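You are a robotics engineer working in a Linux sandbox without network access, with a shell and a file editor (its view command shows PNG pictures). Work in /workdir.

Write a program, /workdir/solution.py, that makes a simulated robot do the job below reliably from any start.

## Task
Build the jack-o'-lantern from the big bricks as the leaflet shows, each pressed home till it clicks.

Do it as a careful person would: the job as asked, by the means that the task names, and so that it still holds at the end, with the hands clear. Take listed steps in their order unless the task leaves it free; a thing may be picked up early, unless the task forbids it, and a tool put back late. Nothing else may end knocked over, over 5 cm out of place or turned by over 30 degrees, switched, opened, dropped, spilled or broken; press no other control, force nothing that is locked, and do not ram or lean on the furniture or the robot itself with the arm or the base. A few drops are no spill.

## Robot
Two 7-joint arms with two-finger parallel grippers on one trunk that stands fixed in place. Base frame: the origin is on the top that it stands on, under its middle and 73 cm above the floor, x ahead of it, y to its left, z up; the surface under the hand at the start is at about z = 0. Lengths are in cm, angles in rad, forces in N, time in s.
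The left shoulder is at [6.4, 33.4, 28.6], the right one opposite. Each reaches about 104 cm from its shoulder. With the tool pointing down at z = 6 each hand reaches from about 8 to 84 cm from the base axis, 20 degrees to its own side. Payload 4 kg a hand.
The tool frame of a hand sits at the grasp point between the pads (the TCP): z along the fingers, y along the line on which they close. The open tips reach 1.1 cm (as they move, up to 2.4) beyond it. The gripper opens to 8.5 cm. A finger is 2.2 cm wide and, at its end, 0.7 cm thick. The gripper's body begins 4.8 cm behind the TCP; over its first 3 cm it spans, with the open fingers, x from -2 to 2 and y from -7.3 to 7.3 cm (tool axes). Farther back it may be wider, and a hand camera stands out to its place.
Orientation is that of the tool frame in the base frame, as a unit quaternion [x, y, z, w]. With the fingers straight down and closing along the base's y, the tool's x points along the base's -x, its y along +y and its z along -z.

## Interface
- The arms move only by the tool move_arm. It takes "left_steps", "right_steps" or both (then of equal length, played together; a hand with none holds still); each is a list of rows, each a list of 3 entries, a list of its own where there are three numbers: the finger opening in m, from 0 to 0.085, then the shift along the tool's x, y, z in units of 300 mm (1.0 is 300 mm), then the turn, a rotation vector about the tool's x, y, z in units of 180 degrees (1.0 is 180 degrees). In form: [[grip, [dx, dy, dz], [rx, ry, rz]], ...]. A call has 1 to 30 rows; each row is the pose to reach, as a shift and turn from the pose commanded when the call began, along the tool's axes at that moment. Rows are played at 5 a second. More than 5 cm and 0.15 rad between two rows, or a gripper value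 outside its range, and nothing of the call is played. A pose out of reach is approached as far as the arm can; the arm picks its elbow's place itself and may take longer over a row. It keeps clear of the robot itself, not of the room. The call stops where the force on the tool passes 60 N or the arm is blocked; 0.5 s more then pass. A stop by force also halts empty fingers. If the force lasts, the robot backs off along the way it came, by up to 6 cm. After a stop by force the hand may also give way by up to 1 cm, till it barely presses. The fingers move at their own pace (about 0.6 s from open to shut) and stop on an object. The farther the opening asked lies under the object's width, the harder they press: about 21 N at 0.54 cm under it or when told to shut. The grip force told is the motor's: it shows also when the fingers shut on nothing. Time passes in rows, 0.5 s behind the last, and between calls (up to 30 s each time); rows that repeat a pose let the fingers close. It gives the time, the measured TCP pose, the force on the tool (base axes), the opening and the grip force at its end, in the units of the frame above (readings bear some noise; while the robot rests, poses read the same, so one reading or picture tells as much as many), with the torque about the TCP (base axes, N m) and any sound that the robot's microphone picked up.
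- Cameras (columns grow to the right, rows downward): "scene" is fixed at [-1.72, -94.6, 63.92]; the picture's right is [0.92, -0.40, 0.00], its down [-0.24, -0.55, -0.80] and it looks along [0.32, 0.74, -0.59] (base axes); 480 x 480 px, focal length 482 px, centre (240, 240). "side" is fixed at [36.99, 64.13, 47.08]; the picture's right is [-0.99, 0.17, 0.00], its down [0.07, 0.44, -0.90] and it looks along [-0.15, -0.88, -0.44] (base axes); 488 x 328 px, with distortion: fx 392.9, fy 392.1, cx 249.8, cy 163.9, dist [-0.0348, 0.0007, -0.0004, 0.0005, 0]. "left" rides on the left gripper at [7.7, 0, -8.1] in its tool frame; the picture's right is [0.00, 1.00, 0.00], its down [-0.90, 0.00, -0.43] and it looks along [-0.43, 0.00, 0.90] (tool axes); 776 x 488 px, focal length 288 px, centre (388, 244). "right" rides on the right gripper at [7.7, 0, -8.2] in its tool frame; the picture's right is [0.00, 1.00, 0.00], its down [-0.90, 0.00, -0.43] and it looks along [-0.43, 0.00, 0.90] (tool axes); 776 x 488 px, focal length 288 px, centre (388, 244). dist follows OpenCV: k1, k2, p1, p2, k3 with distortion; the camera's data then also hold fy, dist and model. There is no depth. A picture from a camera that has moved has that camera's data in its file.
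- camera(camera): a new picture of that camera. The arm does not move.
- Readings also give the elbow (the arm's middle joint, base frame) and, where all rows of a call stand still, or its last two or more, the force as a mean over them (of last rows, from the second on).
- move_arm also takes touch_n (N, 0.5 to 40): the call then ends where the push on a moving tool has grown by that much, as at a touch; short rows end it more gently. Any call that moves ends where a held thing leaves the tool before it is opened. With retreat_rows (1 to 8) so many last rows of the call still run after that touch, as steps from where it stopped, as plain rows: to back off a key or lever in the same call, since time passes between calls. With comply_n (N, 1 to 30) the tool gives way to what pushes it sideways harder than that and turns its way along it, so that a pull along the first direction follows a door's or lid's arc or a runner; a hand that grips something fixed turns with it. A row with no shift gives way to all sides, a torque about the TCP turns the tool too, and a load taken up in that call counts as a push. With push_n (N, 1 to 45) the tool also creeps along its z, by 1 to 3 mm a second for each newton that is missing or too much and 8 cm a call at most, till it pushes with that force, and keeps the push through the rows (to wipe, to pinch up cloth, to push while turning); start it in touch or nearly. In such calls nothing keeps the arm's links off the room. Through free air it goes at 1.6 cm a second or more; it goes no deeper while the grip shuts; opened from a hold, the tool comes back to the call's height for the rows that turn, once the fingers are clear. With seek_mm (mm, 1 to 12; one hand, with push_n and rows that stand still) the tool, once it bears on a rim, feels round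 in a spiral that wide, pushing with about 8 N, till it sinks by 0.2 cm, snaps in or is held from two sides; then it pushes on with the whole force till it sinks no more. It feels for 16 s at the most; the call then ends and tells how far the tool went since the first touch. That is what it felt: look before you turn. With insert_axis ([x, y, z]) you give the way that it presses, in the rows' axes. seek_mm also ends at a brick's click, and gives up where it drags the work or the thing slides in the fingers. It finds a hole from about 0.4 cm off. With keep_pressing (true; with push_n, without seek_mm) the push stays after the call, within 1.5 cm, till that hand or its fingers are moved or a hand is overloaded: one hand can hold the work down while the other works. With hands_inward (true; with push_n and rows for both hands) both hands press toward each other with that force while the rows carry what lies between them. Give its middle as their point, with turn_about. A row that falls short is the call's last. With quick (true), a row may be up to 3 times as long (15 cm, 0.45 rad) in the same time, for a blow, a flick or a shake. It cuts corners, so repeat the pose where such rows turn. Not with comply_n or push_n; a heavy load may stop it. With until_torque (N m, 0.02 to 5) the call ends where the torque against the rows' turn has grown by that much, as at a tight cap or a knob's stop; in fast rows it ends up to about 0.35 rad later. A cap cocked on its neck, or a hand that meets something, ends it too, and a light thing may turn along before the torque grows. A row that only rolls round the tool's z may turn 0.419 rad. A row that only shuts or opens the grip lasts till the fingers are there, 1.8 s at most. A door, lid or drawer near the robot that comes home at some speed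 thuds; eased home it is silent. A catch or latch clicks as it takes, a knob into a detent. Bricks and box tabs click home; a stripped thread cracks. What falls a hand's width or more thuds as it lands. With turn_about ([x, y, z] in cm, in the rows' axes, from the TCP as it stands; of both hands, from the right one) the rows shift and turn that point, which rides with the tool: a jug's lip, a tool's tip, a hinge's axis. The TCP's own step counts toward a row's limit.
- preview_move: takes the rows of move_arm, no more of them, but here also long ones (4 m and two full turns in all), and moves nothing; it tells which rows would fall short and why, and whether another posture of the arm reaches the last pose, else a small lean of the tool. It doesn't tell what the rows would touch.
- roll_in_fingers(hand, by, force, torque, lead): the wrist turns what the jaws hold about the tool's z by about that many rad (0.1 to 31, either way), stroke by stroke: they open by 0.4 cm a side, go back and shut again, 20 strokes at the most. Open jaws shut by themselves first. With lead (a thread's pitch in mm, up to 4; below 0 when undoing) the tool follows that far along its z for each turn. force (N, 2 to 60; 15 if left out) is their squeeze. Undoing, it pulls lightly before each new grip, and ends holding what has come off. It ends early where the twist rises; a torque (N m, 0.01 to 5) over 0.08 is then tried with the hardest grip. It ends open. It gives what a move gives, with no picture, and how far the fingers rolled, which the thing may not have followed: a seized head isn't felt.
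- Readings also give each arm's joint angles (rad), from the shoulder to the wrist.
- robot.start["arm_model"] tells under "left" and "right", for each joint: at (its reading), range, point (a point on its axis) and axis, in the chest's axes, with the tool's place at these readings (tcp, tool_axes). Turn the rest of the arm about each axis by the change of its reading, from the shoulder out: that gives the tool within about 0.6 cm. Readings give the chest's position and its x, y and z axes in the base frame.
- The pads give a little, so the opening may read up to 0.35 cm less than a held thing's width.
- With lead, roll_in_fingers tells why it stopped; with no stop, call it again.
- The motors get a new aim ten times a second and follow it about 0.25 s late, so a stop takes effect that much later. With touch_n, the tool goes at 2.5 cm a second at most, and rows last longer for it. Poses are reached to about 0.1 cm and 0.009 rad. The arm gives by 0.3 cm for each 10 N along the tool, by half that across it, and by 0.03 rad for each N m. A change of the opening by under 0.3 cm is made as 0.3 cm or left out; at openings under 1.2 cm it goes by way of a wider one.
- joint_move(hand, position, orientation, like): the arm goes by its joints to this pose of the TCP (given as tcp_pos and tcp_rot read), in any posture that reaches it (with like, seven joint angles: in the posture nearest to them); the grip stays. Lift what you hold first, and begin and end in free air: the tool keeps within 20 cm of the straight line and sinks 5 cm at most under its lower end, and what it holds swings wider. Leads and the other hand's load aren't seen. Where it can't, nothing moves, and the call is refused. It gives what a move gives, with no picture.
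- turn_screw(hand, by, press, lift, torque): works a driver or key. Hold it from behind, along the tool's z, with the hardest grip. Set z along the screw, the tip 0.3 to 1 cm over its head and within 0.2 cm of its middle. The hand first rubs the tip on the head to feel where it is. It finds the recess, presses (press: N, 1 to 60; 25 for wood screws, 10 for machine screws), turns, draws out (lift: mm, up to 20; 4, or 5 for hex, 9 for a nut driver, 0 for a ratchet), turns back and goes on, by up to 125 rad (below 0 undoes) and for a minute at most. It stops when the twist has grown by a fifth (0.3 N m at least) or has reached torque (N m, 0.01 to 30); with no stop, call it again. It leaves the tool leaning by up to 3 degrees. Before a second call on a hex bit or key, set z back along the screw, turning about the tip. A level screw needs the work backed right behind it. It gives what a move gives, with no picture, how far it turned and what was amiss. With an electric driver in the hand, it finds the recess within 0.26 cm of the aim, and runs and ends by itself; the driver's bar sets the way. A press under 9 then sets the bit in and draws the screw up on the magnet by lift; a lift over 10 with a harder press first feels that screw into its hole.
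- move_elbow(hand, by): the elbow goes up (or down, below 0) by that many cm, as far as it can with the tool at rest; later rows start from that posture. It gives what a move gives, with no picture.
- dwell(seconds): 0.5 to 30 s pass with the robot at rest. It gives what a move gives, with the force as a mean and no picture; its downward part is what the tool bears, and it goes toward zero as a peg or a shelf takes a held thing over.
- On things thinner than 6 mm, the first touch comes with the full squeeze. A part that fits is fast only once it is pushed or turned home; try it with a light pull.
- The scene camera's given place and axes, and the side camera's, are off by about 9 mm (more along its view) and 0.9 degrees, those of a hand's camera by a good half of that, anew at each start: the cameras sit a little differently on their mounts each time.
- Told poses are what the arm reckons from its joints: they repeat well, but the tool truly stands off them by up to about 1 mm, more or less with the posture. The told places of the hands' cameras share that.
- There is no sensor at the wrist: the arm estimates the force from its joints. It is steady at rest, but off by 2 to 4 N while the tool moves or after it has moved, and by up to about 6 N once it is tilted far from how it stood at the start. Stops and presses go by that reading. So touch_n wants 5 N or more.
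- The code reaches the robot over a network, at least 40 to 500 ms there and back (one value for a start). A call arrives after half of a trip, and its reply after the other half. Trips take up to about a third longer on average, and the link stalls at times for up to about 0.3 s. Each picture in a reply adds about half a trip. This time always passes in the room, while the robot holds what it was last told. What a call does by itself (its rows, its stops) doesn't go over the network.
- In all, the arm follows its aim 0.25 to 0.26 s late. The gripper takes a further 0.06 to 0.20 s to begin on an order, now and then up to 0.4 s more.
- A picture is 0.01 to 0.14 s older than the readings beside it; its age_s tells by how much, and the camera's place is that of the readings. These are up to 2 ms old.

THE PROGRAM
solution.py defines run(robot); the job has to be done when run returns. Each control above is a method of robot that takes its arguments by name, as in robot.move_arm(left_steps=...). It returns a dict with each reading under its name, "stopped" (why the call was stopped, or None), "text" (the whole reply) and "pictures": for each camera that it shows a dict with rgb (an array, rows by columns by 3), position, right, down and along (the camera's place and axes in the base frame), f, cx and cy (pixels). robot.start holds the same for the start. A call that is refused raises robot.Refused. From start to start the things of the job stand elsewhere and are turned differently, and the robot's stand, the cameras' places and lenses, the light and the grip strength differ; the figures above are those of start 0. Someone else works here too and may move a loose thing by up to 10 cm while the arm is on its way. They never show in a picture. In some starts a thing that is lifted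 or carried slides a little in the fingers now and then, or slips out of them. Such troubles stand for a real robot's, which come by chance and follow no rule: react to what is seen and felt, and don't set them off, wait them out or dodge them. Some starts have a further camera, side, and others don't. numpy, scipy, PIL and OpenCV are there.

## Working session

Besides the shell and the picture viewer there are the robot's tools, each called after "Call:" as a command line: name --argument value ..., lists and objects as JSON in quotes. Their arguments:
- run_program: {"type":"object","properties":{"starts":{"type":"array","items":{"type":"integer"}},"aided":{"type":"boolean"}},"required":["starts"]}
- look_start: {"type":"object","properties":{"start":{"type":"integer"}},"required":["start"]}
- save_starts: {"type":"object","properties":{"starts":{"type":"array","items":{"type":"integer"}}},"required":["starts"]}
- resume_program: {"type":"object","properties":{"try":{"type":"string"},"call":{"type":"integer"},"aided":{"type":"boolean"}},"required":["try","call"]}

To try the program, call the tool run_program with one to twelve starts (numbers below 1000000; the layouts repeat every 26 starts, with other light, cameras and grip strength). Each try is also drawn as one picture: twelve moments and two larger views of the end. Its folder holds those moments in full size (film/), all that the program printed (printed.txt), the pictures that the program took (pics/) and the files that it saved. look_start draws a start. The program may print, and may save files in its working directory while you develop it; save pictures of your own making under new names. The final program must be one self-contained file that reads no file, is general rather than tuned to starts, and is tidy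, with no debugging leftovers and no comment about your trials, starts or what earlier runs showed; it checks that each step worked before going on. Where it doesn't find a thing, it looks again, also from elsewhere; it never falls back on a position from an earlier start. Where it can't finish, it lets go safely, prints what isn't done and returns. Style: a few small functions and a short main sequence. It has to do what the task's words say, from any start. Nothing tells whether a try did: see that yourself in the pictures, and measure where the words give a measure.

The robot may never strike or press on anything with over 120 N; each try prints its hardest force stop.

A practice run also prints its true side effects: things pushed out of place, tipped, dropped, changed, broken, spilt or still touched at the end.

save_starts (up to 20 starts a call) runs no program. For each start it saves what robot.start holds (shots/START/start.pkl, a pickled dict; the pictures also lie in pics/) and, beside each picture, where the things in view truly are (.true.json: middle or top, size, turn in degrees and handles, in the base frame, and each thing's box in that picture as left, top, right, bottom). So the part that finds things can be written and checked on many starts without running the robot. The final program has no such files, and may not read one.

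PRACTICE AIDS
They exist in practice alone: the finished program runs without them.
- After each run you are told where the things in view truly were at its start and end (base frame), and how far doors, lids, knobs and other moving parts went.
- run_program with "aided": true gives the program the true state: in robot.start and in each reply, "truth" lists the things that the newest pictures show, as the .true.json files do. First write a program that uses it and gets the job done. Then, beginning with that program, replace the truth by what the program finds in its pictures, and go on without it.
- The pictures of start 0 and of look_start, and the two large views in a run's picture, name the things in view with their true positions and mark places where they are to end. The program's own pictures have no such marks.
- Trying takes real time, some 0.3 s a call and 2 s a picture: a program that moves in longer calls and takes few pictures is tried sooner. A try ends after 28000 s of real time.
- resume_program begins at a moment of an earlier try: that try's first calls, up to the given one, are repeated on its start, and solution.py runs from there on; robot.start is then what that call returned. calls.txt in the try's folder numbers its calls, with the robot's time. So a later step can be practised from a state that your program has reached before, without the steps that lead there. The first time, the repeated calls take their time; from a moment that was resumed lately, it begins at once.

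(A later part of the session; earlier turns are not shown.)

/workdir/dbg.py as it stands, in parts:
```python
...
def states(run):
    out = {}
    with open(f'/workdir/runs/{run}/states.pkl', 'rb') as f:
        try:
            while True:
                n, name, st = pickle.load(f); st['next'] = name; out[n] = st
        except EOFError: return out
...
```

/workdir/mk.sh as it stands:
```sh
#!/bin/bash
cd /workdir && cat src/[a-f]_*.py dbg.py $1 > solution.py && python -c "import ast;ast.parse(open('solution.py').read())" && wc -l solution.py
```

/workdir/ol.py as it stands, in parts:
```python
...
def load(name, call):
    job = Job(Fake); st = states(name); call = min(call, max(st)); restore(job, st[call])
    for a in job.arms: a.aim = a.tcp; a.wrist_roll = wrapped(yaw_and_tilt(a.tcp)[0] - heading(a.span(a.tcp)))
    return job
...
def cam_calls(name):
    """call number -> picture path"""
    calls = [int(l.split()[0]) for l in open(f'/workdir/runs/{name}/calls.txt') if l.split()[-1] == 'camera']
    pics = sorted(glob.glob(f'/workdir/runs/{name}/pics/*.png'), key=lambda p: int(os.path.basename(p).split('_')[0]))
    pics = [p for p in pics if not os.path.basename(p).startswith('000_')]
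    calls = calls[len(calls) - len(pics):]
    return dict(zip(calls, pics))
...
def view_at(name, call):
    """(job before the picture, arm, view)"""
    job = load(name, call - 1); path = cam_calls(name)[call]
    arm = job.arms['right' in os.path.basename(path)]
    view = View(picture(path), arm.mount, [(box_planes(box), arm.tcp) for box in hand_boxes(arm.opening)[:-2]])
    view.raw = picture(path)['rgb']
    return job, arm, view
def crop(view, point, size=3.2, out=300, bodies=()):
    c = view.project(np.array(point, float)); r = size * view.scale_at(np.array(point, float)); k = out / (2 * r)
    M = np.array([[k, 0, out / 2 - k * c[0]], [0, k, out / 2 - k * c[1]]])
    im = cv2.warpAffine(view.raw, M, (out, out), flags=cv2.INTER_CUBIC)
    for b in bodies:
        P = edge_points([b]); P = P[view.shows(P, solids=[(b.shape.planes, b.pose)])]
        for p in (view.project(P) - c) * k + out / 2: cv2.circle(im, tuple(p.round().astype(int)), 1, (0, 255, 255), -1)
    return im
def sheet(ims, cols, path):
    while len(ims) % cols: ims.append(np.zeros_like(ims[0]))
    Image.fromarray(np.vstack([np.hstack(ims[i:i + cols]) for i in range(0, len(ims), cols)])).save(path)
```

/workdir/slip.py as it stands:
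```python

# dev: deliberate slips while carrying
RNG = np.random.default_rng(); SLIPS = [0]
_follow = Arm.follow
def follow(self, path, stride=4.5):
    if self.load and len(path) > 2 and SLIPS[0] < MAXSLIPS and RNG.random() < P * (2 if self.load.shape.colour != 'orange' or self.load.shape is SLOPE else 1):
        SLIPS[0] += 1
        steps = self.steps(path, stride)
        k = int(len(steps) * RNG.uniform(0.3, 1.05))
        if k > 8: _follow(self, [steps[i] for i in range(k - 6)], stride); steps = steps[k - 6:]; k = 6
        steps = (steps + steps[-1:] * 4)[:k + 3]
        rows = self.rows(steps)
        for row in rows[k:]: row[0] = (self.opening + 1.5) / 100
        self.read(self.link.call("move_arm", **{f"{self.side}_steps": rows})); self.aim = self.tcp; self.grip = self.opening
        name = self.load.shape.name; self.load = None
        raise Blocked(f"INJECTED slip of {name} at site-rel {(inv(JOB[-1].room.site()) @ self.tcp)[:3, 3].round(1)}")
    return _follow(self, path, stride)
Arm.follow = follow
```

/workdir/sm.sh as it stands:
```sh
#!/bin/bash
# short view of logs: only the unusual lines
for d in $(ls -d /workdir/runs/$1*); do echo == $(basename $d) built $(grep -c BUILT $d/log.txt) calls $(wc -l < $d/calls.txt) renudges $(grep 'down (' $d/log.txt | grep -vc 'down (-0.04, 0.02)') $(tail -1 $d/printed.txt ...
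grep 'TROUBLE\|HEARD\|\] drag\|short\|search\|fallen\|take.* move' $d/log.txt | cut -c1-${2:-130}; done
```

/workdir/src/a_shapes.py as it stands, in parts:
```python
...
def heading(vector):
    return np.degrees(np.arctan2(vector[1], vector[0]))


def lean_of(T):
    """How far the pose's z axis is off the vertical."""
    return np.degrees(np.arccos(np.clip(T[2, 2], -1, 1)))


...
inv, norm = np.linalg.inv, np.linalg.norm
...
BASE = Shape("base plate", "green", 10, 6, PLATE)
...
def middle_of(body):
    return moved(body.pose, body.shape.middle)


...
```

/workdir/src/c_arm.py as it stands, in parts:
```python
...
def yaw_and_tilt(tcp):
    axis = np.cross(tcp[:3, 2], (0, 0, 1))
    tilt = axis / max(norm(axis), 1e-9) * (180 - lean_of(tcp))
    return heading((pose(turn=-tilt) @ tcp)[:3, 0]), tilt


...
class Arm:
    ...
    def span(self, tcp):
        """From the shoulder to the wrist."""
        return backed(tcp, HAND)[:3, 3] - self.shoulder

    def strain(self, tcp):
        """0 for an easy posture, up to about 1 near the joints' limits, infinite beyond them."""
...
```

Call:
run_program --starts '[1016,1020,1033,1038,1014,1023]'

```text
start 1016: the program ran to its end; ended at 2071 s after 789 calls; force stops 0; side effects: none; picture: runs/037_start1016/film.png
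truly, at the start (base frame, cm): green base plate middle [24.8, 3.7, 1.4], turned -152.0 degrees; orange two-by-three brick middle [42.8, -29.2, 2.1], turned 119.0 degrees; orange two-by-three brick middle [34.0, -22.7, 2.1], turned 138.0 degrees; orange two-by-two brick middle [33.0, -32.1, 2.1], turned 82.0 degrees; black two-by-four brick middle [40.9, 24.5, 2.1], turned -3.0 degrees; orange two-by-two brick middle [46.7, -7.5, 2.1], turned -132.0 degrees; orange two-by-three brick middle [39.7, 50.4, 2.1], turned -25.0 degrees; yellow two-by-two brick middle [37.5, 18.2, 2.1], turned -25.0 degrees; orange two-by-three brick middle [24.5, -17.6, 2.1], turned -164.0 degrees; orange one-by-two brick middle [18.2, 22.2, 2.1], turned 3.0 degrees; black two-by-two brick middle [28.2, 37.9, 2.1], turned -133.0 degrees; orange two-by-two brick middle [22.7, -31.6, 2.1], turned -62.0 degrees; black two-by-two brick middle [19.6, 16.2, 2.1], turned 53.0 degrees; orange one-by-two brick middle [30.2, 48.9, 2.1], turned -170.0 degrees; orange two-by-two sloped brick middle [40.5, 43.6, 2.1], turned 170.0 degrees; orange two-by-four brick middle [23.5, 48.1, 2.1], turned -12.0 degrees
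truly, at the end (base frame, cm): green base plate middle [28.7, 3.4, 1.4], turned -152.0 degrees; orange two-by-three brick middle [32.2, 5.3, 6.6], turned -152.0 degrees; orange two-by-three brick middle [26.6, 2.3, 2.7], turned 28.0 degrees; orange two-by-two brick middle [28.7, 3.4, 8.5], turned -62.0 degrees; black two-by-four brick middle [28.7, 3.4, 4.6], turned -152.0 degrees; orange two-by-two brick middle [24.4, 1.1, 4.6], turned 28.0 degrees; orange two-by-three brick middle [25.1, 1.5, 6.6], turned -152.0 degrees; yellow two-by-two brick middle [28.7, 3.4, 6.6], turned -62.0 degrees; orange one-by-two brick middle [33.6, 6.0, 8.5], turned -62.0 degrees; black two-by-two brick middle [25.9, 1.9, 8.5], turned 28.0 degrees; orange two-by-two brick middle [32.9, 5.7, 4.6], turned 118.0 degrees; black two-by-two brick middle [31.5, 4.9, 8.5], turned 118.0 degrees; orange one-by-two brick middle [23.7, 0.8, 8.5], turned -62.0 degrees; orange two-by-two sloped brick middle [32.9, 5.7, 10.4], turned 28.0 degrees; orange two-by-four brick middle [28.7, 3.4, 10.4], turned 28.0 degrees; orange two-by-two sloped brick middle [24.4, 1.1, 10.4], turned -152.0 degrees
Done: all parts are in place and have clicked home.

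start 1020: the program ran to its end; ended at 913 s after 295 calls; force stops 0; side effects: none; picture: runs/037_start1020/film.png
truly, at the start (base frame, cm): green base plate middle [24.5, 4.8, 1.4], turned -159.0 degrees; orange two-by-three brick middle [35.4, -9.5, 2.1], turned 88.0 degrees; orange two-by-three brick middle [26.4, -27.8, 2.1], turned -10.0 degrees; orange two-by-two brick middle [18.1, -26.8, 2.1], turned 116.0 degrees; black two-by-four brick middle [40.5, 26.9, 2.1], turned 33.0 degrees; orange two-by-two brick middle [46.9, -4.8, 2.1], turned -91.0 degrees; orange two-by-three brick middle [20.1, 47.9, 2.1], turned -58.0 degrees; yellow two-by-two brick middle [43.7, 5.3, 2.1], turned -50.0 degrees; orange two-by-three brick middle [16.6, -17.1, 1.7], turned 112.0 degrees; orange one-by-two brick middle [16.7, 16.2, 1.7], turned 159.0 degrees; black two-by-two brick middle [36.9, 18.4, 2.1], turned -57.0 degrees; orange two-by-two brick middle [33.4, -19.9, 2.1], turned -63.0 degrees; black two-by-two brick middle [43.9, 36.9, 2.1], turned -74.0 degrees; orange one-by-two brick middle [34.9, 33.0, 2.1], turned 96.0 degrees; orange two-by-two sloped brick middle [23.3, 38.7, 2.1], turned 114.0 degrees; orange two-by-four brick middle [38.4, 51.6, 2.1], turned 106.0 degrees
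truly, at the end (base frame, cm): green base plate middle [28.5, 4.7, 1.4], turned -159.0 degrees; orange two-by-three brick middle [26.3, 3.8, 2.7], turned 21.0 degrees; orange two-by-three brick middle [30.8, 5.5, 2.7], turned -159.0 degrees; orange two-by-two brick middle [18.1, -26.8, 2.1], turned 116.0 degrees; black two-by-four brick middle [34.1, 15.1, 2.4], turned -61.0 degrees; orange two-by-two brick middle [46.9, -4.8, 2.1], turned -91.0 degrees; orange two-by-three brick middle [20.1, 47.9, 2.1], turned -58.0 degrees; yellow two-by-two brick middle [43.7, 5.3, 2.1], turned -50.0 degrees; orange two-by-three brick middle [16.6, -17.1, 1.7], turned 112.0 degrees; orange one-by-two brick middle [16.7, 16.2, 1.7], turned 159.0 degrees; black two-by-two brick middle [36.9, 18.4, 2.1], turned -57.0 degrees; orange two-by-two brick middle [33.4, -19.9, 2.1], turned -63.0 degrees; black two-by-two brick middle [43.9, 36.9, 2.1], turned -74.0 degrees; orange one-by-two brick middle [34.9, 33.0, 2.1], turned 96.0 degrees; orange two-by-two sloped brick middle [23.3, 38.7, 2.1], turned 114.0 degrees; orange two-by-four brick middle [38.4, 51.6, 2.1], turned 106.0 degrees
Not done, as the black 2x4 is no longer where it was. Still to be built: black 2x4, orange 2x2, orange 2x2, yellow 2x2, orange 2x3, orange 2x3, orange 2x2, black 2x2, black 2x2, orange 2x1, orange 2x1, orange 2x4, orange slope, orange slope, green 2x3 plate, brown 2x2, brown tile.

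start 1033: the program ran to its end; ended at 113 s after 53 calls; force stops 0; side effects: none; picture: runs/037_start1033/film.png
truly, at the start (base frame, cm): green base plate middle [21.5, 4.5, 1.4], turned -79.0 degrees; orange two-by-three brick middle [36.6, -27.6, 2.1], turned -175.0 degrees; orange two-by-three brick middle [34.5, 10.4, 2.1], turned -53.0 degrees; orange two-by-two brick middle [27.4, -29.7, 2.1], turned 4.0 degrees; black two-by-four brick middle [45.9, 25.8, 2.1], turned -39.0 degrees; orange two-by-two brick middle [45.5, 3.2, 2.1], turned 58.0 degrees; orange two-by-three brick middle [16.7, 46.0, 1.8], turned 25.0 degrees; yellow two-by-two brick middle [45.2, 15.4, 2.1], turned -34.0 degrees; orange two-by-three brick middle [26.3, -23.0, 2.1], turned 129.0 degrees; orange one-by-two brick middle [36.7, 17.1, 2.1], turned -91.0 degrees; black two-by-two brick middle [18.8, 36.6, 2.1], turned -26.0 degrees; orange two-by-two brick middle [16.9, -29.0, 1.8], turned 106.0 degrees; black two-by-two brick middle [35.5, -0.1, 2.1], turned 104.0 degrees; orange one-by-two brick middle [30.3, 37.1, 2.1], turned -115.0 degrees; orange two-by-two sloped brick middle [44.0, 32.3, 2.1], turned -158.0 degrees; orange two-by-four brick middle [41.1, 37.7, 2.1], turned 173.0 degrees
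truly, at the end (base frame, cm): green base plate middle [21.5, 4.5, 1.4], turned -79.0 degrees; orange two-by-three brick middle [36.6, -27.6, 2.1], turned -175.0 degrees; orange two-by-three brick middle [34.5, 10.4, 2.1], turned -53.0 degrees; orange two-by-two brick middle [27.4, -29.7, 2.1], turned 4.0 degrees; black two-by-four brick middle [45.9, 25.8, 2.1], turned -39.0 degrees; orange two-by-two brick middle [45.5, 3.2, 2.1], turned 58.0 degrees; orange two-by-three brick middle [16.7, 46.0, 1.8], turned 25.0 degrees; yellow two-by-two brick middle [45.2, 15.4, 2.1], turned -34.0 degrees; orange two-by-three brick middle [26.3, -23.0, 2.1], turned 129.0 degrees; orange one-by-two brick middle [36.7, 17.1, 2.1], turned -91.0 degrees; black two-by-two brick middle [18.8, 36.6, 2.1], turned -26.0 degrees; orange two-by-two brick middle [16.9, -29.0, 1.8], turned 106.0 degrees; black two-by-two brick middle [35.5, -0.1, 2.1], turned 104.0 degrees; orange one-by-two brick middle [30.3, 37.1, 2.1], turned -115.0 degrees; orange two-by-two sloped brick middle [44.0, 32.3, 2.1], turned -158.0 degrees; orange two-by-four brick middle [41.1, 37.7, 2.1], turned 173.0 degrees
Not done, as the left hand did not get through: out of reach. Still to be built: orange 2x3, orange 2x3, black 2x4, orange 2x2, orange 2x2, yellow 2x2, orange 2x3, orange 2x3, orange 2x2, black 2x2, black 2x2, orange 2x1, orange 2x1, orange 2x4, orange slope, orange slope, green 2x3 plate, brown 2x2, brown tile.

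start 1038: the program ran to its end; ended at 1323 s after 586 calls; force stops 0; side effects: none; picture: runs/037_start1038/film.png
truly, at the start (base frame, cm): green base plate middle [26.0, -25.7, 1.4], turned 163.0 degrees; orange two-by-three brick middle [28.6, -69.9, 2.1], turned 62.0 degrees; orange two-by-three brick middle [33.1, -51.9, 2.1], turned -125.0 degrees; orange two-by-two brick middle [11.7, -56.5, 1.8], turned 131.0 degrees; black two-by-four brick middle [39.1, -25.9, 2.1], turned -90.0 degrees; orange two-by-two brick middle [32.8, -37.3, 2.1], turned 20.0 degrees; orange two-by-three brick middle [27.4, -4.7, 2.1], turned 168.0 degrees; yellow two-by-two brick middle [41.4, -40.6, 2.1], turned 143.0 degrees; orange two-by-three brick middle [40.1, -60.1, 2.1], turned 94.0 degrees; orange one-by-two brick middle [15.9, -2.9, 2.1], turned -39.0 degrees; black two-by-two brick middle [13.7, -12.6, 2.1], turned -85.0 degrees; orange two-by-two brick middle [25.9, -61.9, 2.1], turned -64.0 degrees; black two-by-two brick middle [37.3, 3.0, 2.1], turned -37.0 degrees; orange one-by-two brick middle [15.7, 16.1, 2.1], turned 89.0 degrees; orange two-by-two sloped brick middle [21.8, 3.2, 2.1], turned 89.0 degrees; orange two-by-four brick middle [42.1, 10.1, 2.1], turned 44.0 degrees
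truly, at the end (base frame, cm): green base plate middle [26.5, -26.4, 1.4], turned 162.0 degrees; orange two-by-three brick middle [30.3, -27.6, 6.6], turned -18.0 degrees; orange two-by-three brick middle [28.8, -27.1, 2.7], turned -18.0 degrees; orange two-by-two brick middle [31.0, -27.9, 4.6], turned 72.0 degrees; black two-by-four brick middle [26.5, -26.4, 4.6], turned -18.0 degrees; orange two-by-two brick middle [21.9, -24.9, 4.6], turned 72.0 degrees; orange two-by-three brick middle [24.2, -25.6, 2.7], turned 162.0 degrees; yellow two-by-two brick middle [26.5, -26.4, 6.6], turned 162.0 degrees; orange two-by-three brick middle [22.7, -25.2, 6.6], turned 162.0 degrees; orange one-by-two brick middle [21.2, -24.7, 8.5], turned 72.0 degrees; black two-by-two brick middle [23.4, -25.4, 8.5], turned -108.0 degrees; orange two-by-two brick middle [26.5, -26.4, 8.5], turned -108.0 degrees; black two-by-two brick middle [29.5, -27.4, 8.5], turned -18.0 degrees; orange one-by-two brick middle [31.8, -28.1, 8.5], turned 72.0 degrees; orange two-by-two sloped brick middle [21.9, -24.9, 10.4], turned 162.0 degrees; orange two-by-four brick middle [26.5, -26.4, 10.4], turned -18.0 degrees
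Not done, as the orange slope is no longer where it was. Still to be built: orange slope, green 2x3 plate, brown 2x2, brown tile.

start 1014: the program ran to its end; ended at 1536 s after 720 calls; force stops 0; side effects: none; picture: runs/037_start1014/film.png
truly, at the start (base frame, cm): green base plate middle [31.0, -23.6, 1.4], turned -89.0 degrees; orange two-by-three brick middle [41.5, -49.2, 2.1], turned -165.0 degrees; orange two-by-three brick middle [20.0, -48.6, 2.1], turned 137.0 degrees; orange two-by-two brick middle [19.7, -54.7, 2.1], turned 11.0 degrees; black two-by-four brick middle [45.1, -3.3, 2.1], turned -41.0 degrees; orange two-by-two brick middle [44.9, -37.0, 2.1], turned -45.0 degrees; orange two-by-three brick middle [21.1, -16.5, 2.1], turned 133.0 degrees; yellow two-by-two brick middle [46.7, -30.7, 2.1], turned -16.0 degrees; orange two-by-three brick middle [27.0, -50.7, 2.1], turned 167.0 degrees; orange one-by-two brick middle [30.3, 5.8, 2.1], turned 6.0 degrees; black two-by-two brick middle [32.9, -6.4, 2.1], turned 58.0 degrees; orange two-by-two brick middle [47.6, -51.3, 2.1], turned 120.0 degrees; black two-by-two brick middle [23.6, -1.3, 2.1], turned 69.0 degrees; orange one-by-two brick middle [18.2, -1.6, 2.1], turned 46.0 degrees; orange two-by-two sloped brick middle [20.7, -8.8, 2.1], turned 180.0 degrees; orange two-by-four brick middle [46.3, 13.2, 2.1], turned 81.0 degrees
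truly, at the end (base frame, cm): green base plate middle [30.8, -23.2, 1.4], turned -89.0 degrees; orange two-by-three brick middle [30.9, -25.6, 2.7], turned 91.0 degrees; orange two-by-three brick middle [30.9, -27.2, 6.6], turned 91.0 degrees; orange two-by-two brick middle [30.9, -23.2, 8.5], turned 1.0 degrees; black two-by-four brick middle [30.9, -23.2, 4.6], turned -89.0 degrees; orange two-by-two brick middle [30.8, -18.4, 4.6], turned 1.0 degrees; orange two-by-three brick middle [30.8, -20.8, 2.7], turned 91.0 degrees; yellow two-by-two brick middle [30.9, -23.2, 6.6], turned 1.0 degrees; orange two-by-three brick middle [30.8, -19.2, 6.6], turned -89.0 degrees; orange one-by-two brick middle [30.8, -17.6, 8.5], turned 1.0 degrees; black two-by-two brick middle [30.8, -20.0, 8.5], turned -89.0 degrees; orange two-by-two brick middle [30.9, -28.0, 4.6], turned -89.0 degrees; black two-by-two brick middle [30.9, -26.4, 8.5], turned 1.0 degrees; orange one-by-two brick middle [30.9, -28.8, 8.5], turned 1.0 degrees; orange two-by-two sloped brick middle [30.8, -18.4, 10.4], turned 91.0 degrees; orange two-by-four brick middle [30.9, -23.2, 10.4], turned 91.0 degrees
Done: all parts are in place and have clicked home.

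start 1023: the program ran to its end; ended at 1446 s after 640 calls; force stops 0; side effects: none; picture: runs/037_start1023/film.png
truly, at the start (base frame, cm): green base plate middle [30.3, -9.9, 1.4], turned 176.0 degrees; orange two-by-three brick middle [16.5, -33.9, 1.8], turned -53.0 degrees; orange two-by-three brick middle [19.7, 3.8, 2.1], turned 89.0 degrees; orange two-by-two brick middle [25.2, -27.5, 2.1], turned -19.0 degrees; black two-by-four brick middle [42.9, 5.8, 2.1], turned 173.0 degrees; orange two-by-two brick middle [42.1, -0.9, 2.1], turned -67.0 degrees; orange two-by-three brick middle [38.5, 42.1, 2.1], turned -165.0 degrees; yellow two-by-two brick middle [46.7, 11.7, 2.1], turned 90.0 degrees; orange two-by-three brick middle [32.5, -45.2, 2.1], turned 63.0 degrees; orange one-by-two brick middle [29.2, 36.6, 2.1], turned 42.0 degrees; black two-by-two brick middle [47.4, 36.5, 2.1], turned -160.0 degrees; orange two-by-two brick middle [48.6, -29.1, 2.1], turned -102.0 degrees; black two-by-two brick middle [26.9, 8.1, 2.1], turned 148.0 degrees; orange one-by-two brick middle [33.4, 9.9, 2.1], turned -178.0 degrees; orange two-by-two sloped brick middle [20.6, 10.3, 2.1], turned 124.0 degrees; orange two-by-four brick middle [45.9, 27.4, 2.1], turned -164.0 degrees
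truly, at the end (base frame, cm): green base plate middle [30.3, -10.0, 1.4], turned 176.0 degrees; orange two-by-three brick middle [34.3, -10.3, 6.6], turned -4.0 degrees; orange two-by-three brick middle [28.0, -9.8, 2.7], turned 176.0 degrees; orange two-by-two brick middle [30.4, -10.0, 8.5], turned -4.0 degrees; black two-by-four brick middle [30.4, -10.0, 4.6], turned 176.0 degrees; orange two-by-two brick middle [25.6, -9.7, 4.6], turned 86.0 degrees; orange two-by-three brick middle [26.4, -9.7, 6.6], turned 176.0 degrees; yellow two-by-two brick middle [30.4, -10.0, 6.6], turned 176.0 degrees; orange two-by-three brick middle [32.7, -10.2, 2.7], turned -4.0 degrees; orange one-by-two brick middle [35.9, -10.4, 8.5], turned 86.0 degrees; black two-by-two brick middle [27.2, -9.8, 8.5], turned 86.0 degrees; orange two-by-two brick middle [35.1, -10.4, 4.6], turned -4.0 degrees; black two-by-two brick middle [33.6, -10.2, 8.5], turned 86.0 degrees; orange one-by-two brick middle [24.8, -9.6, 8.5], turned 86.0 degrees; orange two-by-two sloped brick middle [25.6, -9.7, 10.4], turned 176.0 degrees; orange two-by-four brick middle [30.4, -10.0, 10.4], turned -4.0 degrees
Done: all parts are in place and have clicked home.
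```

```bash
cd /workdir; ./sm.sh 037 150
```

```text
== 037_start1014 built 19 calls 720 renudges 4 Done: all parts are in place and have clicked home.
[129]   short right_joint angles: [0.976, 0.515, 1.063, 2.272, -0.698, 0.724, -0.838] | stopped in row 10 (right hand): the held thing left the tool; 
[129] TROUBLE the right hand did not get through: stopped in row 10 (right hand): the held thing left the tool; the commanded pose is now the measured
[197]   short right_joint angles: [0.314, 0.489, 0.984, 2.255, -0.641, 0.702, 0.567] | stopped in row 5 (right hand): the held thing left the tool; th
[197] TROUBLE the right hand did not get through: stopped in row 5 (right hand): the held thing left the tool; the commanded pose is now the measured 
[231] take orange 2x3 [ 20.  -48.6   1.8] right move tilt 30 lean 0 cost 0.9
[237] TROUBLE INJECTED slip of orange 2x3 at site-rel [29.   0.7  5.3] [ 32.3 -52.6   6.1]
[273] take orange 2x2 [ 19.7 -54.7   1.9] right move tilt 15 lean 0 cost 0.6
[291]   short right_joint angles: [0.164, 0.663, 1.22, 2.272, -0.892, 0.829, 0.098] | stopped in row 5 (right hand): the held thing left the tool; the
[291] TROUBLE the right hand did not get through: stopped in row 5 (right hand): the held thing left the tool; the commanded pose is now the measured 
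[471] TROUBLE the green 2x3 plate is no longer where it was [14.9  8.4  8.4]
[506] take brown 2x2 [ 18.9 -41.9   1.9] right move tilt 30 lean 0 cost 0.8
[512] TROUBLE INJECTED slip of brown 2x2 at site-rel [29.7  1.8  5.5] [ 33.2 -53.1   6.3]
[528] HEARD heard: thud
[528] TROUBLE INJECTED slip of brown 2x2 at site-rel [ 0.   0.  17.4] [ 31.  -23.4  18.3]
[535] search brown 2x2 [ 31. -23.  18.]
[545]   fallen brown 2x2 [ 31. -23.] 4 0 None
[545] search brown 2x2 [ 31. -23.   1.]
[554]   fallen brown 2x2 [ 31. -23.] 4 30 (0.53, array([ 34. , -25.9,   3.2]), 108)
[554] search brown 2x2 [ 30. -14.]
[562]   fallen brown 2x2 [ 30. -14.] 4 0 None
[562] search brown 2x2 [ 30. -33.]
[571]   fallen brown 2x2 [ 30. -33.] 4 -34 (0.4, array([ 34.1, -22.5,   2.4]), 75)
[571] search brown 2x2 [ 48. -14.]
[585] take brown 2x2 [ 50.7 -18.5   2.5] left move tilt 30 lean 90 cost 3.1
[592] HEARD heard: thud
[592] TROUBLE INJECTED slip of brown 2x2 at site-rel [-17.   12.5   8.2] [43.3 -6.2  9.1]
[629] TROUBLE INJECTED slip of brown tile at site-rel [ 0.1 -0.  18.8] [ 30.9 -23.4  19.7]
[636] search brown tile [ 31. -23.  20.]
[644]   fallen brown tile [ 31. -23.] 4 174 (0.83, array([ 30.8, -24.2,  14.4]), 1)
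[646] take brown tile [ 30.9 -24.2  14.4] right move tilt 0 lean 1 cost 0.9
[665] HEARD heard: thud
[665] TROUBLE INJECTED slip of brown tile at site-rel [-0.4  4.1 17.5] [ 35.  -22.8  18.4]
[682] TROUBLE something is in the way over the seat [ 30.8 -23.2  19. ]
== 037_start1016 built 19 calls 789 renudges 4 Done: all parts are in place and have clicked home.
[55] drag [4. 0. 0.] 1 right [24.9  3.6  3.9] tilt 0 cost 0.0
[63] search base plate [29.  4.  1.]
[131] TROUBLE INJECTED slip of black 2x4 at site-rel [-10.7  -6.3   7.4] [34.6 13.6  8.4]
[139] TROUBLE the black 2x4 is no longer where it was [34.8 16.2  8.3]
[145] search black 2x4 [35. 16.  8.]
[155] TROUBLE the black 2x4 is no longer where it was [34.8 16.4  8.3]
[168] take black 2x4 [32.4 13.9  2.3] right move tilt 30 lean 179 cost 1.9
[182] take black 2x4 [28.1 19.3  4.1] left move tilt 30 lean 90 cost 1.8
[299]   short left_joint angles: [0.405, 0.326, 0.089, 2.211, -0.033, 0.602, 1.316] | stopped in row 11 (left hand): the held thing left the tool; the
[299] TROUBLE the left hand did not get through: stopped in row 11 (left hand): the held thing left the tool; the commanded pose is now the measured o
[373] take black 2x2 [28.3 37.9  1.9] right move tilt 15 lean 0 cost 0.6
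[391] TROUBLE INJECTED slip of black 2x2 at site-rel [ 3.3  0.  13. ] [25.6  1.4 13.9]
[398] search black 2x2 [26.  1. 14.]
[407]   fallen black 2x2 [26.  1.] 4 175 (0.92, array([25.6,  5.2,  2.9]), 1)
[409] take black 2x2 [25.6  5.2  2.9] right move tilt 15 lean 1 cost 1.3
[428] TROUBLE INJECTED slip of black 2x2 at site-rel [ 3.2  0.1 14. ] [25.7  1.4 14.9]
[444] TROUBLE INJECTED slip of black 2x2 at site-rel [ 3.2 -0.1 13. ] [25.6  1.5 13.9]
[451] search black 2x2 [26.  1. 14.]
[460]   fallen black 2x2 [26.  1.] 4 275 (0.83, array([25.8,  1.2,  8.7]), 14)
[462] take black 2x2 [25.8  1.3  8.7] right move tilt 15 lean 15 cost 1.0
[480] TROUBLE INJECTED slip of black 2x2 at site-rel [ 3.2 -0.  13.1] [25.6  1.4 14. ]
[487] search black 2x2 [26.  1. 14.]
[496]   fallen black 2x2 [26.  1.] 4 317 (0.87, array([25.7,  1.5,  8.7]), 1)
[498] take black 2x2 [25.7  1.5  8.7] right move tilt 1 lean 1 cost 1.0
[517] TROUBLE the structure is not where it was [25.6  1.5 13.9]
[520] HEARD heard: thud
[520] TROUBLE INJECTED slip of black 2x2 at site-rel [-0.7  5.5 18.7] [31.7 -1.6 19.6]
[526] search black 2x2 [32. -2. 20.]
[535]   fallen black 2x2 [32. -2.] 4 318 (0.9, array([29.5, -3.1,  2.4]), 23)
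[577] take orange 2x1 [30.3 48.7  1.9] left move tilt 15 lean 0 cost 0.4
[611] take orange 2x4 [23.6 48.   1.8] left move tilt 30 lean 0 cost 0.8
[677] take orange slope [19.  31.6  1.9] right move tilt 15 lean 0 cost 0.9
== 037_start1020 built 2 calls 295 renudges 0 Not done, as the black 2x4 is no longer where it was. Still to be built: black 2x4, orange 2x2, oran
[54] drag [4. 0. 0.] 1 right [24.5  4.7  3.9] tilt 0 cost 0.0
[62] search base plate [28.  5.  1.]
[93] TROUBLE the orange 2x3 is no longer where it was [35.4 -9.6  9.4]
[127] search black 2x4 [ 35. -10.   9.]
[137]   fallen black 2x4 [ 35. -10.] 4 -139 (0.34, array([28.7,  3.3,  4.9]), 35)
[137] search black 2x4 [29.  5.  1.]
[148]   fallen black 2x4 [29.  5.] 4 -295 (0.28, array([18. , 13.9,  2.9]), 114)
[148] search black 2x4 [30. -3.]
[158]   fallen black 2x4 [30. -3.] 4 -265 (0.27, array([ 19.3, -16.8,   5.1]), 47)
[158] search black 2x4 [ 30. -21.]
[167]   fallen black 2x4 [ 30. -21.] 4 -205 (0.3, array([ 17.7, -18.5,   2.2]), 59)
[167] search black 2x4 [48. -3.]
[176]   fallen black 2x4 [48. -3.] 4 0 None
[176] search black 2x4 [ 48. -21.]
[185]   fallen black 2x4 [ 48. -21.] 4 0 None
[185] search black 2x4 [12. -3.]
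[196]   fallen black 2x4 [12. -3.] 4 -152 (0.29, array([ 16.6, -17.4,   2.9]), 78)
[196] search black 2x4 [30. 16.]
[214] TROUBLE INJECTED slip of black 2x4 at site-rel [-7.4 -6.2  7.9] [33.1 13.1  8.8]
[221] search black 2x4 [33. 13.  9.]
[232] TROUBLE the black 2x4 is no longer where it was [35.7 16.   8.7]
[242] TROUBLE the black 2x4 is no longer where it was [35.9 15.7  8.7]
[252] TROUBLE the black 2x4 is no longer where it was [36.  15.7  8.7]
[262] TROUBLE the black 2x4 is no longer where it was [35.9 15.7  8.7]
[272] TROUBLE the black 2x4 is no longer where it was [35.9 15.8  8.7]
[282] TROUBLE the black 2x4 is no longer where it was [35.9 15.7  8.8]
[292] TROUBLE the black 2x4 is no longer where it was [36.  15.7  8.8]
== 037_start1023 built 19 calls 640 renudges 2 Done: all parts are in place and have clicked home.
[171] TROUBLE INJECTED slip of yellow 2x2 at site-rel [-0.   0.1 11. ] [30.1 -9.9 11.9]
[178] search yellow 2x2 [ 30. -10.  12.]
[187]   fallen yellow 2x2 [ 30. -10.] 4 438 (0.92, array([29.9, -9.9,  6.8]), 1)
[189] take yellow 2x2 [ 29.9 -10.    6.8] right move tilt 0 lean 0 cost 0.6
[207] TROUBLE INJECTED slip of yellow 2x2 at site-rel [3.2 6.5 9.8] [33.8 -3.7 10.7]
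[222] TROUBLE INJECTED slip of yellow 2x2 at site-rel [2.1 3.8 9.8] [32.5 -6.3 10.7]
[229] search yellow 2x2 [33. -6. 11.]
[239] TROUBLE the yellow 2x2 is no longer where it was [35.1 -2.2  9.3]
[245] search yellow 2x2 [35. -2.  9.]
[254]   fallen yellow 2x2 [35. -2.] 4 422 (0.9, array([33.5, -3.9,  2.4]), 20)
[292] take orange 2x3 [ 16.5 -34.    1.5] left move tilt 31 lean 13 cost 1.3
[342] TROUBLE INJECTED slip of orange 2x2 at site-rel [-1.1 -5.3 10.7] [ 28.6 -15.2  11.6]
[380] TROUBLE INJECTED slip of black 2x2 at site-rel [ 5.5 23.7  9.6] [37.2 13.3 10.4]
[411] HEARD heard: thud
[411] TROUBLE INJECTED slip of black 2x2 at site-rel [ 3.1 -0.  13. ] [ 33.4 -10.3  13.9]
[420] search black 2x2 [ 33. -10.  14.]
[429]   fallen black 2x2 [ 33. -10.] 4 251 (0.82, array([31.8, -4.5,  2.5]), 25)
[466] take orange 2x1 [29.1 36.7  1.9] right move tilt 15 lean 0 cost 0.4
== 037_start1033 built 0 calls 53 renudges 0 Not done, as the left hand did not get through: out of reach. Still to be built: orange 2x3, orange
[50]   short left_joint angles: [3.058, -0.857, 1.655, 1.861, 0.639, 1.384, 0.241] | left hand out of reach, approached as far as the arm can: row 1 (
== 037_start1038 built 15 calls 586 renudges 2 Not done, as the orange slope is no longer where it was. Still to be built: orange slope, green 2x3
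[57] TROUBLE the green 2x3 plate is no longer where it was [ 30.5 -32.2  10.1]
[69] take orange 2x2 [ 32.8 -37.4   1.8] right move tilt 15 lean 0 cost 0.6
[103] take orange 2x3 [ 33.  -52.    1.8] right move tilt 15 lean 0 cost 0.6
[185] take orange 2x2 [ 11.7 -56.6   1.5] right move tilt 19 lean 16 cost 0.6
[218] take yellow 2x2 [ 41.3 -40.7   1.8] right move tilt 0 lean 0 cost 0.7
[224] TROUBLE INJECTED slip of yellow 2x2 at site-rel [ 9.3 14.   5.8] [ 39.2 -15.7   6.8]
[255] take orange 2x3 [ 40.  -60.2   1.8] right move tilt 0 lean 0 cost 0.5
[316] take orange 2x2 [ 25.9 -62.    1.9] right move tilt 15 lean 0 cost 0.6
[376] HEARD heard: pop, click
[469] take orange slope [  6.6 -24.4   1. ] left move tilt 30 lean 0 cost 2.3
[487] HEARD heard: thud
[487] TROUBLE INJECTED slip of orange slope at site-rel [ 2.2  1.7 16.8] [ 28.8 -25.6  17.8]
[497] search orange slope [ 29. -26.  18.]
[508] TROUBLE the orange slope is no longer where it was [ 27.1 -15.4   8.6]
[517] TROUBLE the orange slope is no longer where it was [ 27.2 -15.2   8.5]
[523] search orange slope [ 27. -15.   8.]
[533] TROUBLE the orange slope is no longer where it was [ 27.  -15.7   8.6]
[539] search orange slope [ 27. -16.   9.]
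[549] TROUBLE the orange slope is no longer where it was [ 27.  -15.7   8.5]
[555] search orange slope [ 27. -16.   8.]
[565] TROUBLE the orange slope is no longer where it was [ 27.  -15.7   8.5]
[573] TROUBLE the orange slope is no longer where it was [ 30.2 -18.9   9. ]
[582] TROUBLE the orange slope is no longer where it was [ 27.1 -15.9   8.5]
```

```bash
cd /workdir && ./mk.sh && cat > t42.py <<'EOF'
from ol import *
ims=[]
for run,a,b,p,name in (('037_start1020',222,243,(34.1,15.1,2),'black 2x4'),('037_start1038',497,518,(28,-19,2),'orange slope')):
    cc=[c for c in cam_calls(run) if a<=c<=b]
    for c in cc[:8]:
        job,arm,view=view_at(run,c); after=load(run,c)
        bs=[s for s in after.room.sightings if norm(middle_of(s.body)[:2]-p[:2])<5 and s.body.shape is not BASE]
        im=crop(view,p,6,220,[s.body for s in bs]); cv2.putText(im,f'{c} '+' '.join(f'{s.body.shape.name[-5:]} {lean_of(s.body.pose):.0f} q{s.quality:.0f}' for s in bs),(3,14),0,0.45,(255,255,255),1); ims.append(im)
    while len(ims)%8: ims.append(ims[0]*0)
sheet(ims,8,'a.png')
EOF
python t42.py; grep found runs/037_start1020/log.txt; grep short runs/037_start1033/log.txt; cat runs/037_start1033/log.txt | cut -c1-100 | tail -4
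```

```text
1655 solution.py
[54] found ['orange 2x4 [38.4 51.5  1.9] 0', 'orange slope [28.8 51.3  1.9] 0', 'orange 2x3 [20.1 47.8  1.9] 0', 'black 2x2 [43.9 36.8  1.9] 0', 'orange 2x1 [34.9 32.9  1.9] 0', 'orange 2x3 [ 26.4 -27.9   1.9] 0', 'orange 2x2 [ 18.1 -27.    1.9] 0', 'brown tile [ 43.  -27.6   1.2] 0', 'orange 2x2 [ 33.4 -20.    1.9] 0', 'orange slope [23.1 38.5  1.9] 0', 'orange 2x3 [ 16.6 -17.5   1.4] 15', 'black 2x2 [39.1 25.9  1.9] 0', 'orange 2x3 [35.3 -9.6  1.9] 0', 'green 2x3 plate [18.7 29.2  1.2] 0', 'black 2x2 [36.9 18.3  1.9] 0', 'orange 2x2 [46.9 -4.9  1.9] 0', 'yellow 2x2 [43.6  5.2  1.9] 0', 'brown 2x2 [22.5 -8.3  1.9] 0', 'base plate [24.5  4.7  1.2] 0', 'orange 2x1 [16.8 16.1  1.5] 19'] [ 18.1  -39.65  51.9   52.4 ]
[50]   short left_joint angles: [3.058, -0.857, 1.655, 1.861, 0.639, 1.384, 0.241] | left hand out of reach, approached as far as the arm can: row 1 (row 1: joint 1 at its end (1 is at the shoulder); short by 2.0 cm and 0.105 rad) aim [25.8 -1.6 20.4] strain [0, 0, 0, 0] tilt 28
[40] mount [-0.19 -0.52 -1.32  0.61  0.28  0.01] 6 rms 0.21 level 0.2
[40] mount [-0.19 -0.52 -1.33  0.61  0.28  0.01] 6 rms 0.21 level 0.2
[50]   short left_joint angles: [3.058, -0.857, 1.655, 1.861, 0.639, 1.384, 0.241] | left hand out o
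```

View /workdir/tmp/a.png

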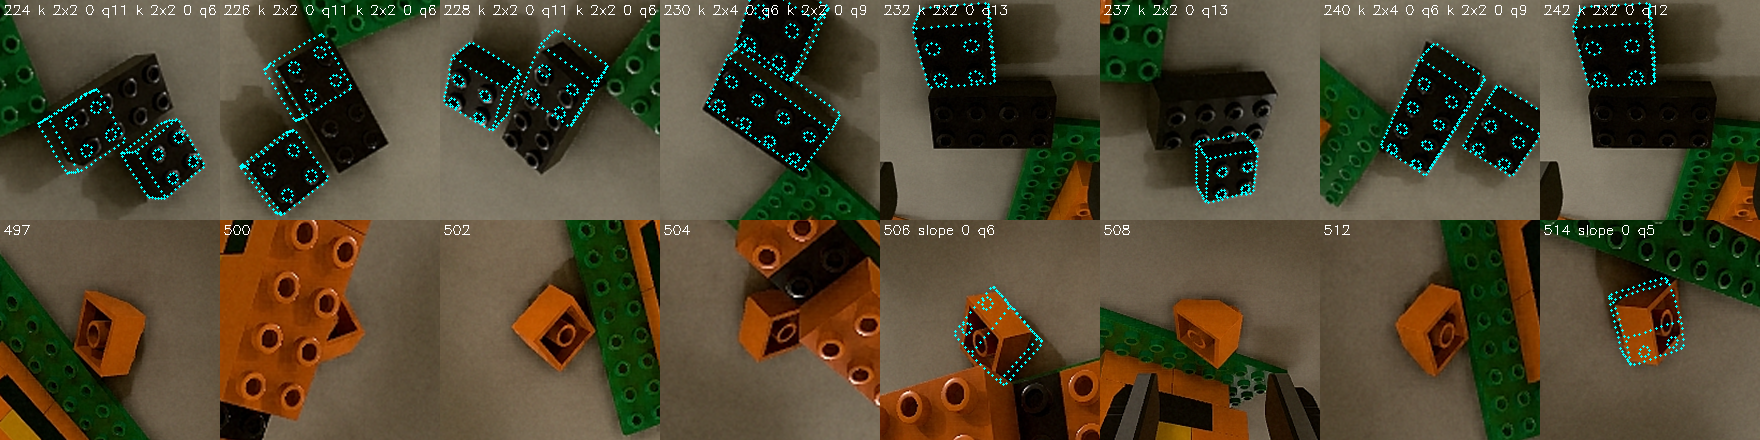

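```bash
cd /workdir && cat > t43.py <<'EOF'
from ol import *
for run in ('037_start1033','035_start149'):
  st=states(run); job=load(run,40)
  for c in range(39,56):
    if c in st:
        for a,s in zip(job.arms,st[c]['arms']):
            if a.side=='left':
                T=s[3]; sp=a.span(T); print(c,st[c]['next'],T[:3,3].round(0),'yaw,tilt',round(yaw_and_tilt(T)[0]),yaw_and_tilt(T)[1].round(0),'span',sp.round(0),'h',round(norm(sp[:2])),'head',round(heading(sp)),'strain',round(a.strain(T),2))
EOF
python t43.py; python - <<'EOF'
import pickle
s=pickle.load(open('/workdir/shots/0/start.pkl','rb')); print(s['arm_model']['left']['range']); print(s['arm_model']['left']['at'])
EOF
grep -h "short" runs/02*/log.txt runs/03*/log.txt | grep -v "held thing" | cut -c1-330
```

```text
39 camera [20. 68. 28.] yaw,tilt 60 [-1. -0.  0.] span [14. 35. 30.] h 38 head 69 strain 0
40 move_arm [20. 68. 28.] yaw,tilt 60 [-1. -0.  0.] span [14. 35. 30.] h 38 head 69 strain 0
41 move_arm [20. 68. 28.] yaw,tilt 60 [-1. -0.  0.] span [14. 35. 30.] h 38 head 69 strain 0
42 move_arm [20. 68. 28.] yaw,tilt 60 [-1. -0.  0.] span [14. 35. 30.] h 38 head 69 strain 0
43 move_arm [43. 27. 24.] yaw,tilt -108 [ -6. -11.   0.] span [31. -3. 26.] h 31 head -5 strain 0
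44 move_arm [28.  1. 23.] yaw,tilt -159 [ -8. -14.   0.] span [ 14. -28.  24.] h 31 head -63 strain 0
45 camera [19.  7. 22.] yaw,tilt 150 [-10. -17.   0.] span [  3. -21.  22.] h 21 head -82 strain 0.19
46 move_arm [19.  7. 22.] yaw,tilt 150 [-10. -17.   0.] span [  3. -21.  22.] h 21 head -82 strain 0.19
47 camera [28. 15. 18.] yaw,tilt -90 [-20.  20.   0.] span [32. -8. 17.] h 33 head -14 strain 0
48 move_arm [28. 15. 18.] yaw,tilt -90 [-20.  20.   0.] span [32. -8. 17.] h 33 head -14 strain 0
49 move_arm [27.  6. 19.] yaw,tilt -106 [ 4. 14. -0.] span [ 28. -29.  21.] h 41 head -46 strain 0
50 move_arm [27.  6. 19.] yaw,tilt -106 [ 4. 14. -0.] span [ 28. -29.  21.] h 41 head -46 strain 0
51 move_arm [27.  6. 19.] yaw,tilt -106 [ 5. 14. -0.] span [ 28. -29.  21.] h 41 head -46 strain 0
52 move_arm [28.  6. 24.] yaw,tilt -105 [ 5. 14. -0.] span [ 29. -30.  26.] h 41 head -46 strain 0
39 camera [20. 68. 28.] yaw,tilt 60 [-0. -0.  0.] span [14. 35. 30.] h 37 head 69 strain 0
40 move_arm [20. 68. 28.] yaw,tilt 60 [-0. -0.  0.] span [14. 35. 30.] h 37 head 69 strain 0
41 move_arm [20. 68. 28.] yaw,tilt 60 [-0. -0.  0.] span [14. 35. 30.] h 37 head 69 strain 0
42 move_arm [20. 68. 28.] yaw,tilt 60 [-0. -0.  0.] span [14. 35. 30.] h 37 head 69 strain 0
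43 move_arm [42. 26. 24.] yaw,tilt -108 [ -6. -11.   0.] span [30. -4. 26.] h 30 head -7 strain 0
44 camera [19.  6. 22.] yaw,tilt 150 [-10. -17.   0.] span [  3. -22.  22.] h 22 head -82 strain 0.15
45 move_arm [19.  6. 22.] yaw,tilt 150 [-10. -17.   0.] span [  3. -22.  22.] h 22 head -82 strain 0.15
46 camera [28. 15. 18.] yaw,tilt -90 [-20.  20.   0.] span [32. -8. 17.] h 33 head -15 strain 0
47 move_arm [28. 15. 18.] yaw,tilt -90 [-20.  20.   0.] span [32. -8. 17.] h 33 head -15 strain 0
48 camera [26. -2. 20.] yaw,tilt -120 [27.  7. -0.] span [ 23. -49.  19.] h 54 head -65 strain 0
49 move_arm [26. -2. 20.] yaw,tilt -120 [27.  7. -0.] span [ 23. -49.  19.] h 54 head -65 strain 0
50 camera [18.  0. 14.] yaw,tilt 0 [20.  0. -0.] span [ 12. -44.  14.] h 45 head -75 strain 0
51 move_arm [18.  0. 14.] yaw,tilt 0 [20.  0. -0.] span [ 12. -44.  14.] h 45 head -75 strain 0
52 camera [23.  8. 22.] yaw,tilt 60 [-17.  10.   0.] span [ 22. -16.  22.] h 28 head -36 strain 0
53 move_arm [23.  8. 22.] yaw,tilt 60 [-17.  10.   0.] span [ 22. -16.  22.] h 28 head -36 strain 0
54 camera [28. -5. 18.] yaw,tilt 90 [20. 20. -0.] span [ 32. -49.  17.] h 59 head -57 strain 0.6
[[-3.05433, 3.05433], [-2.19911, 2.19911], [-3.05433, 3.05433], [0.03491, 2.53073], [-3.05433, 3.05433], [-2.04204, 2.04204], [-3.05433, 3.05433]]
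[0.72536, 0.35779, -0.07941, 1.52001, 0.02897, 1.26379, 2.33368]
[0] post ang -90 r 10 strain inf right hand would fall short: row 20, 21, 22 (row 20: the arm would meet the other arm; short by 2.2 cm and 0.122 rad; no clear posture reaches the last pose from here; it does with the tool turned by [0.192, 0.192, 0.0] rad about 
[0] post ang -60 r 10 strain 0.56 right hand would fall short: row 16, 17, 18 (row 16: the arm would meet the other arm; short by 1.7 cm and 0.105 rad; no clear posture reaches the last pose from here; it does with the tool turned by [0.07, 0.244, 0.0] rad about t
[0] post ang -25 r 10 strain 0 right hand would fall short: row 11, 12, 13 (row 11: the arm would meet the other arm; short by 1.2 cm and 0.07 rad; no clear posture reaches the last pose from here; it does with the tool turned by [-0.087, 0.244, 0.0] rad about 
[0] post ang 0 r 10 strain 0.21 right hand would fall short: row 8, 9, 10 (row 8: the arm would meet the other arm; short by 3.1 cm and 0.105 rad; no clear posture reaches the last pose from here; it does with the tool turned by [0.192, 0.192, 0.0] rad about the
[0] post ang 0 r 12 strain 0.27 right hand would fall short: row 8 (row 8: the arm would meet the other arm; short by 1.2 cm and 0.035 rad; another posture of the arm reaches the last pose)
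[0] post ang 20 r 10 strain 0.86 right hand would fall short: row 8, 9, 10, 11 (row 8: the arm would meet the other arm; short by 2.0 cm and 0.035 rad; no clear posture reaches the last pose from here; it does with the tool turned by [0.227, 0.471, 0.0] rad about
[0] post ang 20 r 12 strain 1.05 right hand would fall short: row 9, 10 (row 9: the arm would meet the other arm; short by 3.3 cm and 0.052 rad; another posture of the arm reaches the last pose)
[0] post ang 20 r 14 strain inf right hand would fall short: row 9 (row 9: the arm would meet the other arm; short by 0.7 cm and 0.017 rad; another posture of the arm reaches the last pose)
[0] post ang 20 r 16 strain inf right hand would fall short: row 9, 10 (row 9: joint 4 at its end (1 is at the shoulder); short by 2.0 cm and 0.035 rad; another posture of the arm reaches the last pose)
[0] brown tilt 15 strain 0 right hand would fall short: row 10 (row 10: the arm would meet the robot's body; short by 3.0 cm and 0.0 rad; no clear posture reaches the last pose from here)
[0] brown tilt 25 strain 0 right hand would fall short: row 10 (row 10: the arm would meet the robot's body; short by 2.8 cm and 0.0 rad; no clear posture reaches the last pose from here; it does with the tool turned by [-0.471, 0.0, 0.227] rad about the ba
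[0] brown tilt 35 strain 0 right hand would fall short: row 11 (row 11: the arm would meet the robot's body; short by 1.9 cm and 0.0 rad; no clear posture reaches the last pose from here; it does with the tool turned by [-0.436, 0.0, 0.297] rad about the ba
[0] brown tilt 45 strain 0 right hand would fall short: row 12 (row 12: the arm would meet the robot's body; short by 1.3 cm and 0.0 rad; no clear posture reaches the last pose from here; it does with the tool turned by [-0.192, 0.0, 0.192] rad about the ba
[446]   short left_joint angles: [1.456, 0.853, -0.817, 1.848, 1.395, 1.358, -2.571] | left hand out of reach, approached as far as the arm can: row 2 (row 2: the arm would meet the robot's body; short by 3.4 cm and 0.105 rad) aim [  0.1 -20.9   5. ] strain [0, 0, np.float64(0.4), np.float64(0.7), np.float64(0.7)] tilt 60
[50]   short left_joint angles: [3.058, -0.857, 1.655, 1.861, 0.639, 1.384, 0.241] | left hand out of reach, approached as far as the arm can: row 1 (row 1: joint 1 at its end (1 is at the shoulder); short by 2.0 cm and 0.105 rad) aim [25.8 -1.6 20.4] strain [0, 0, 0, 0] tilt 28
```

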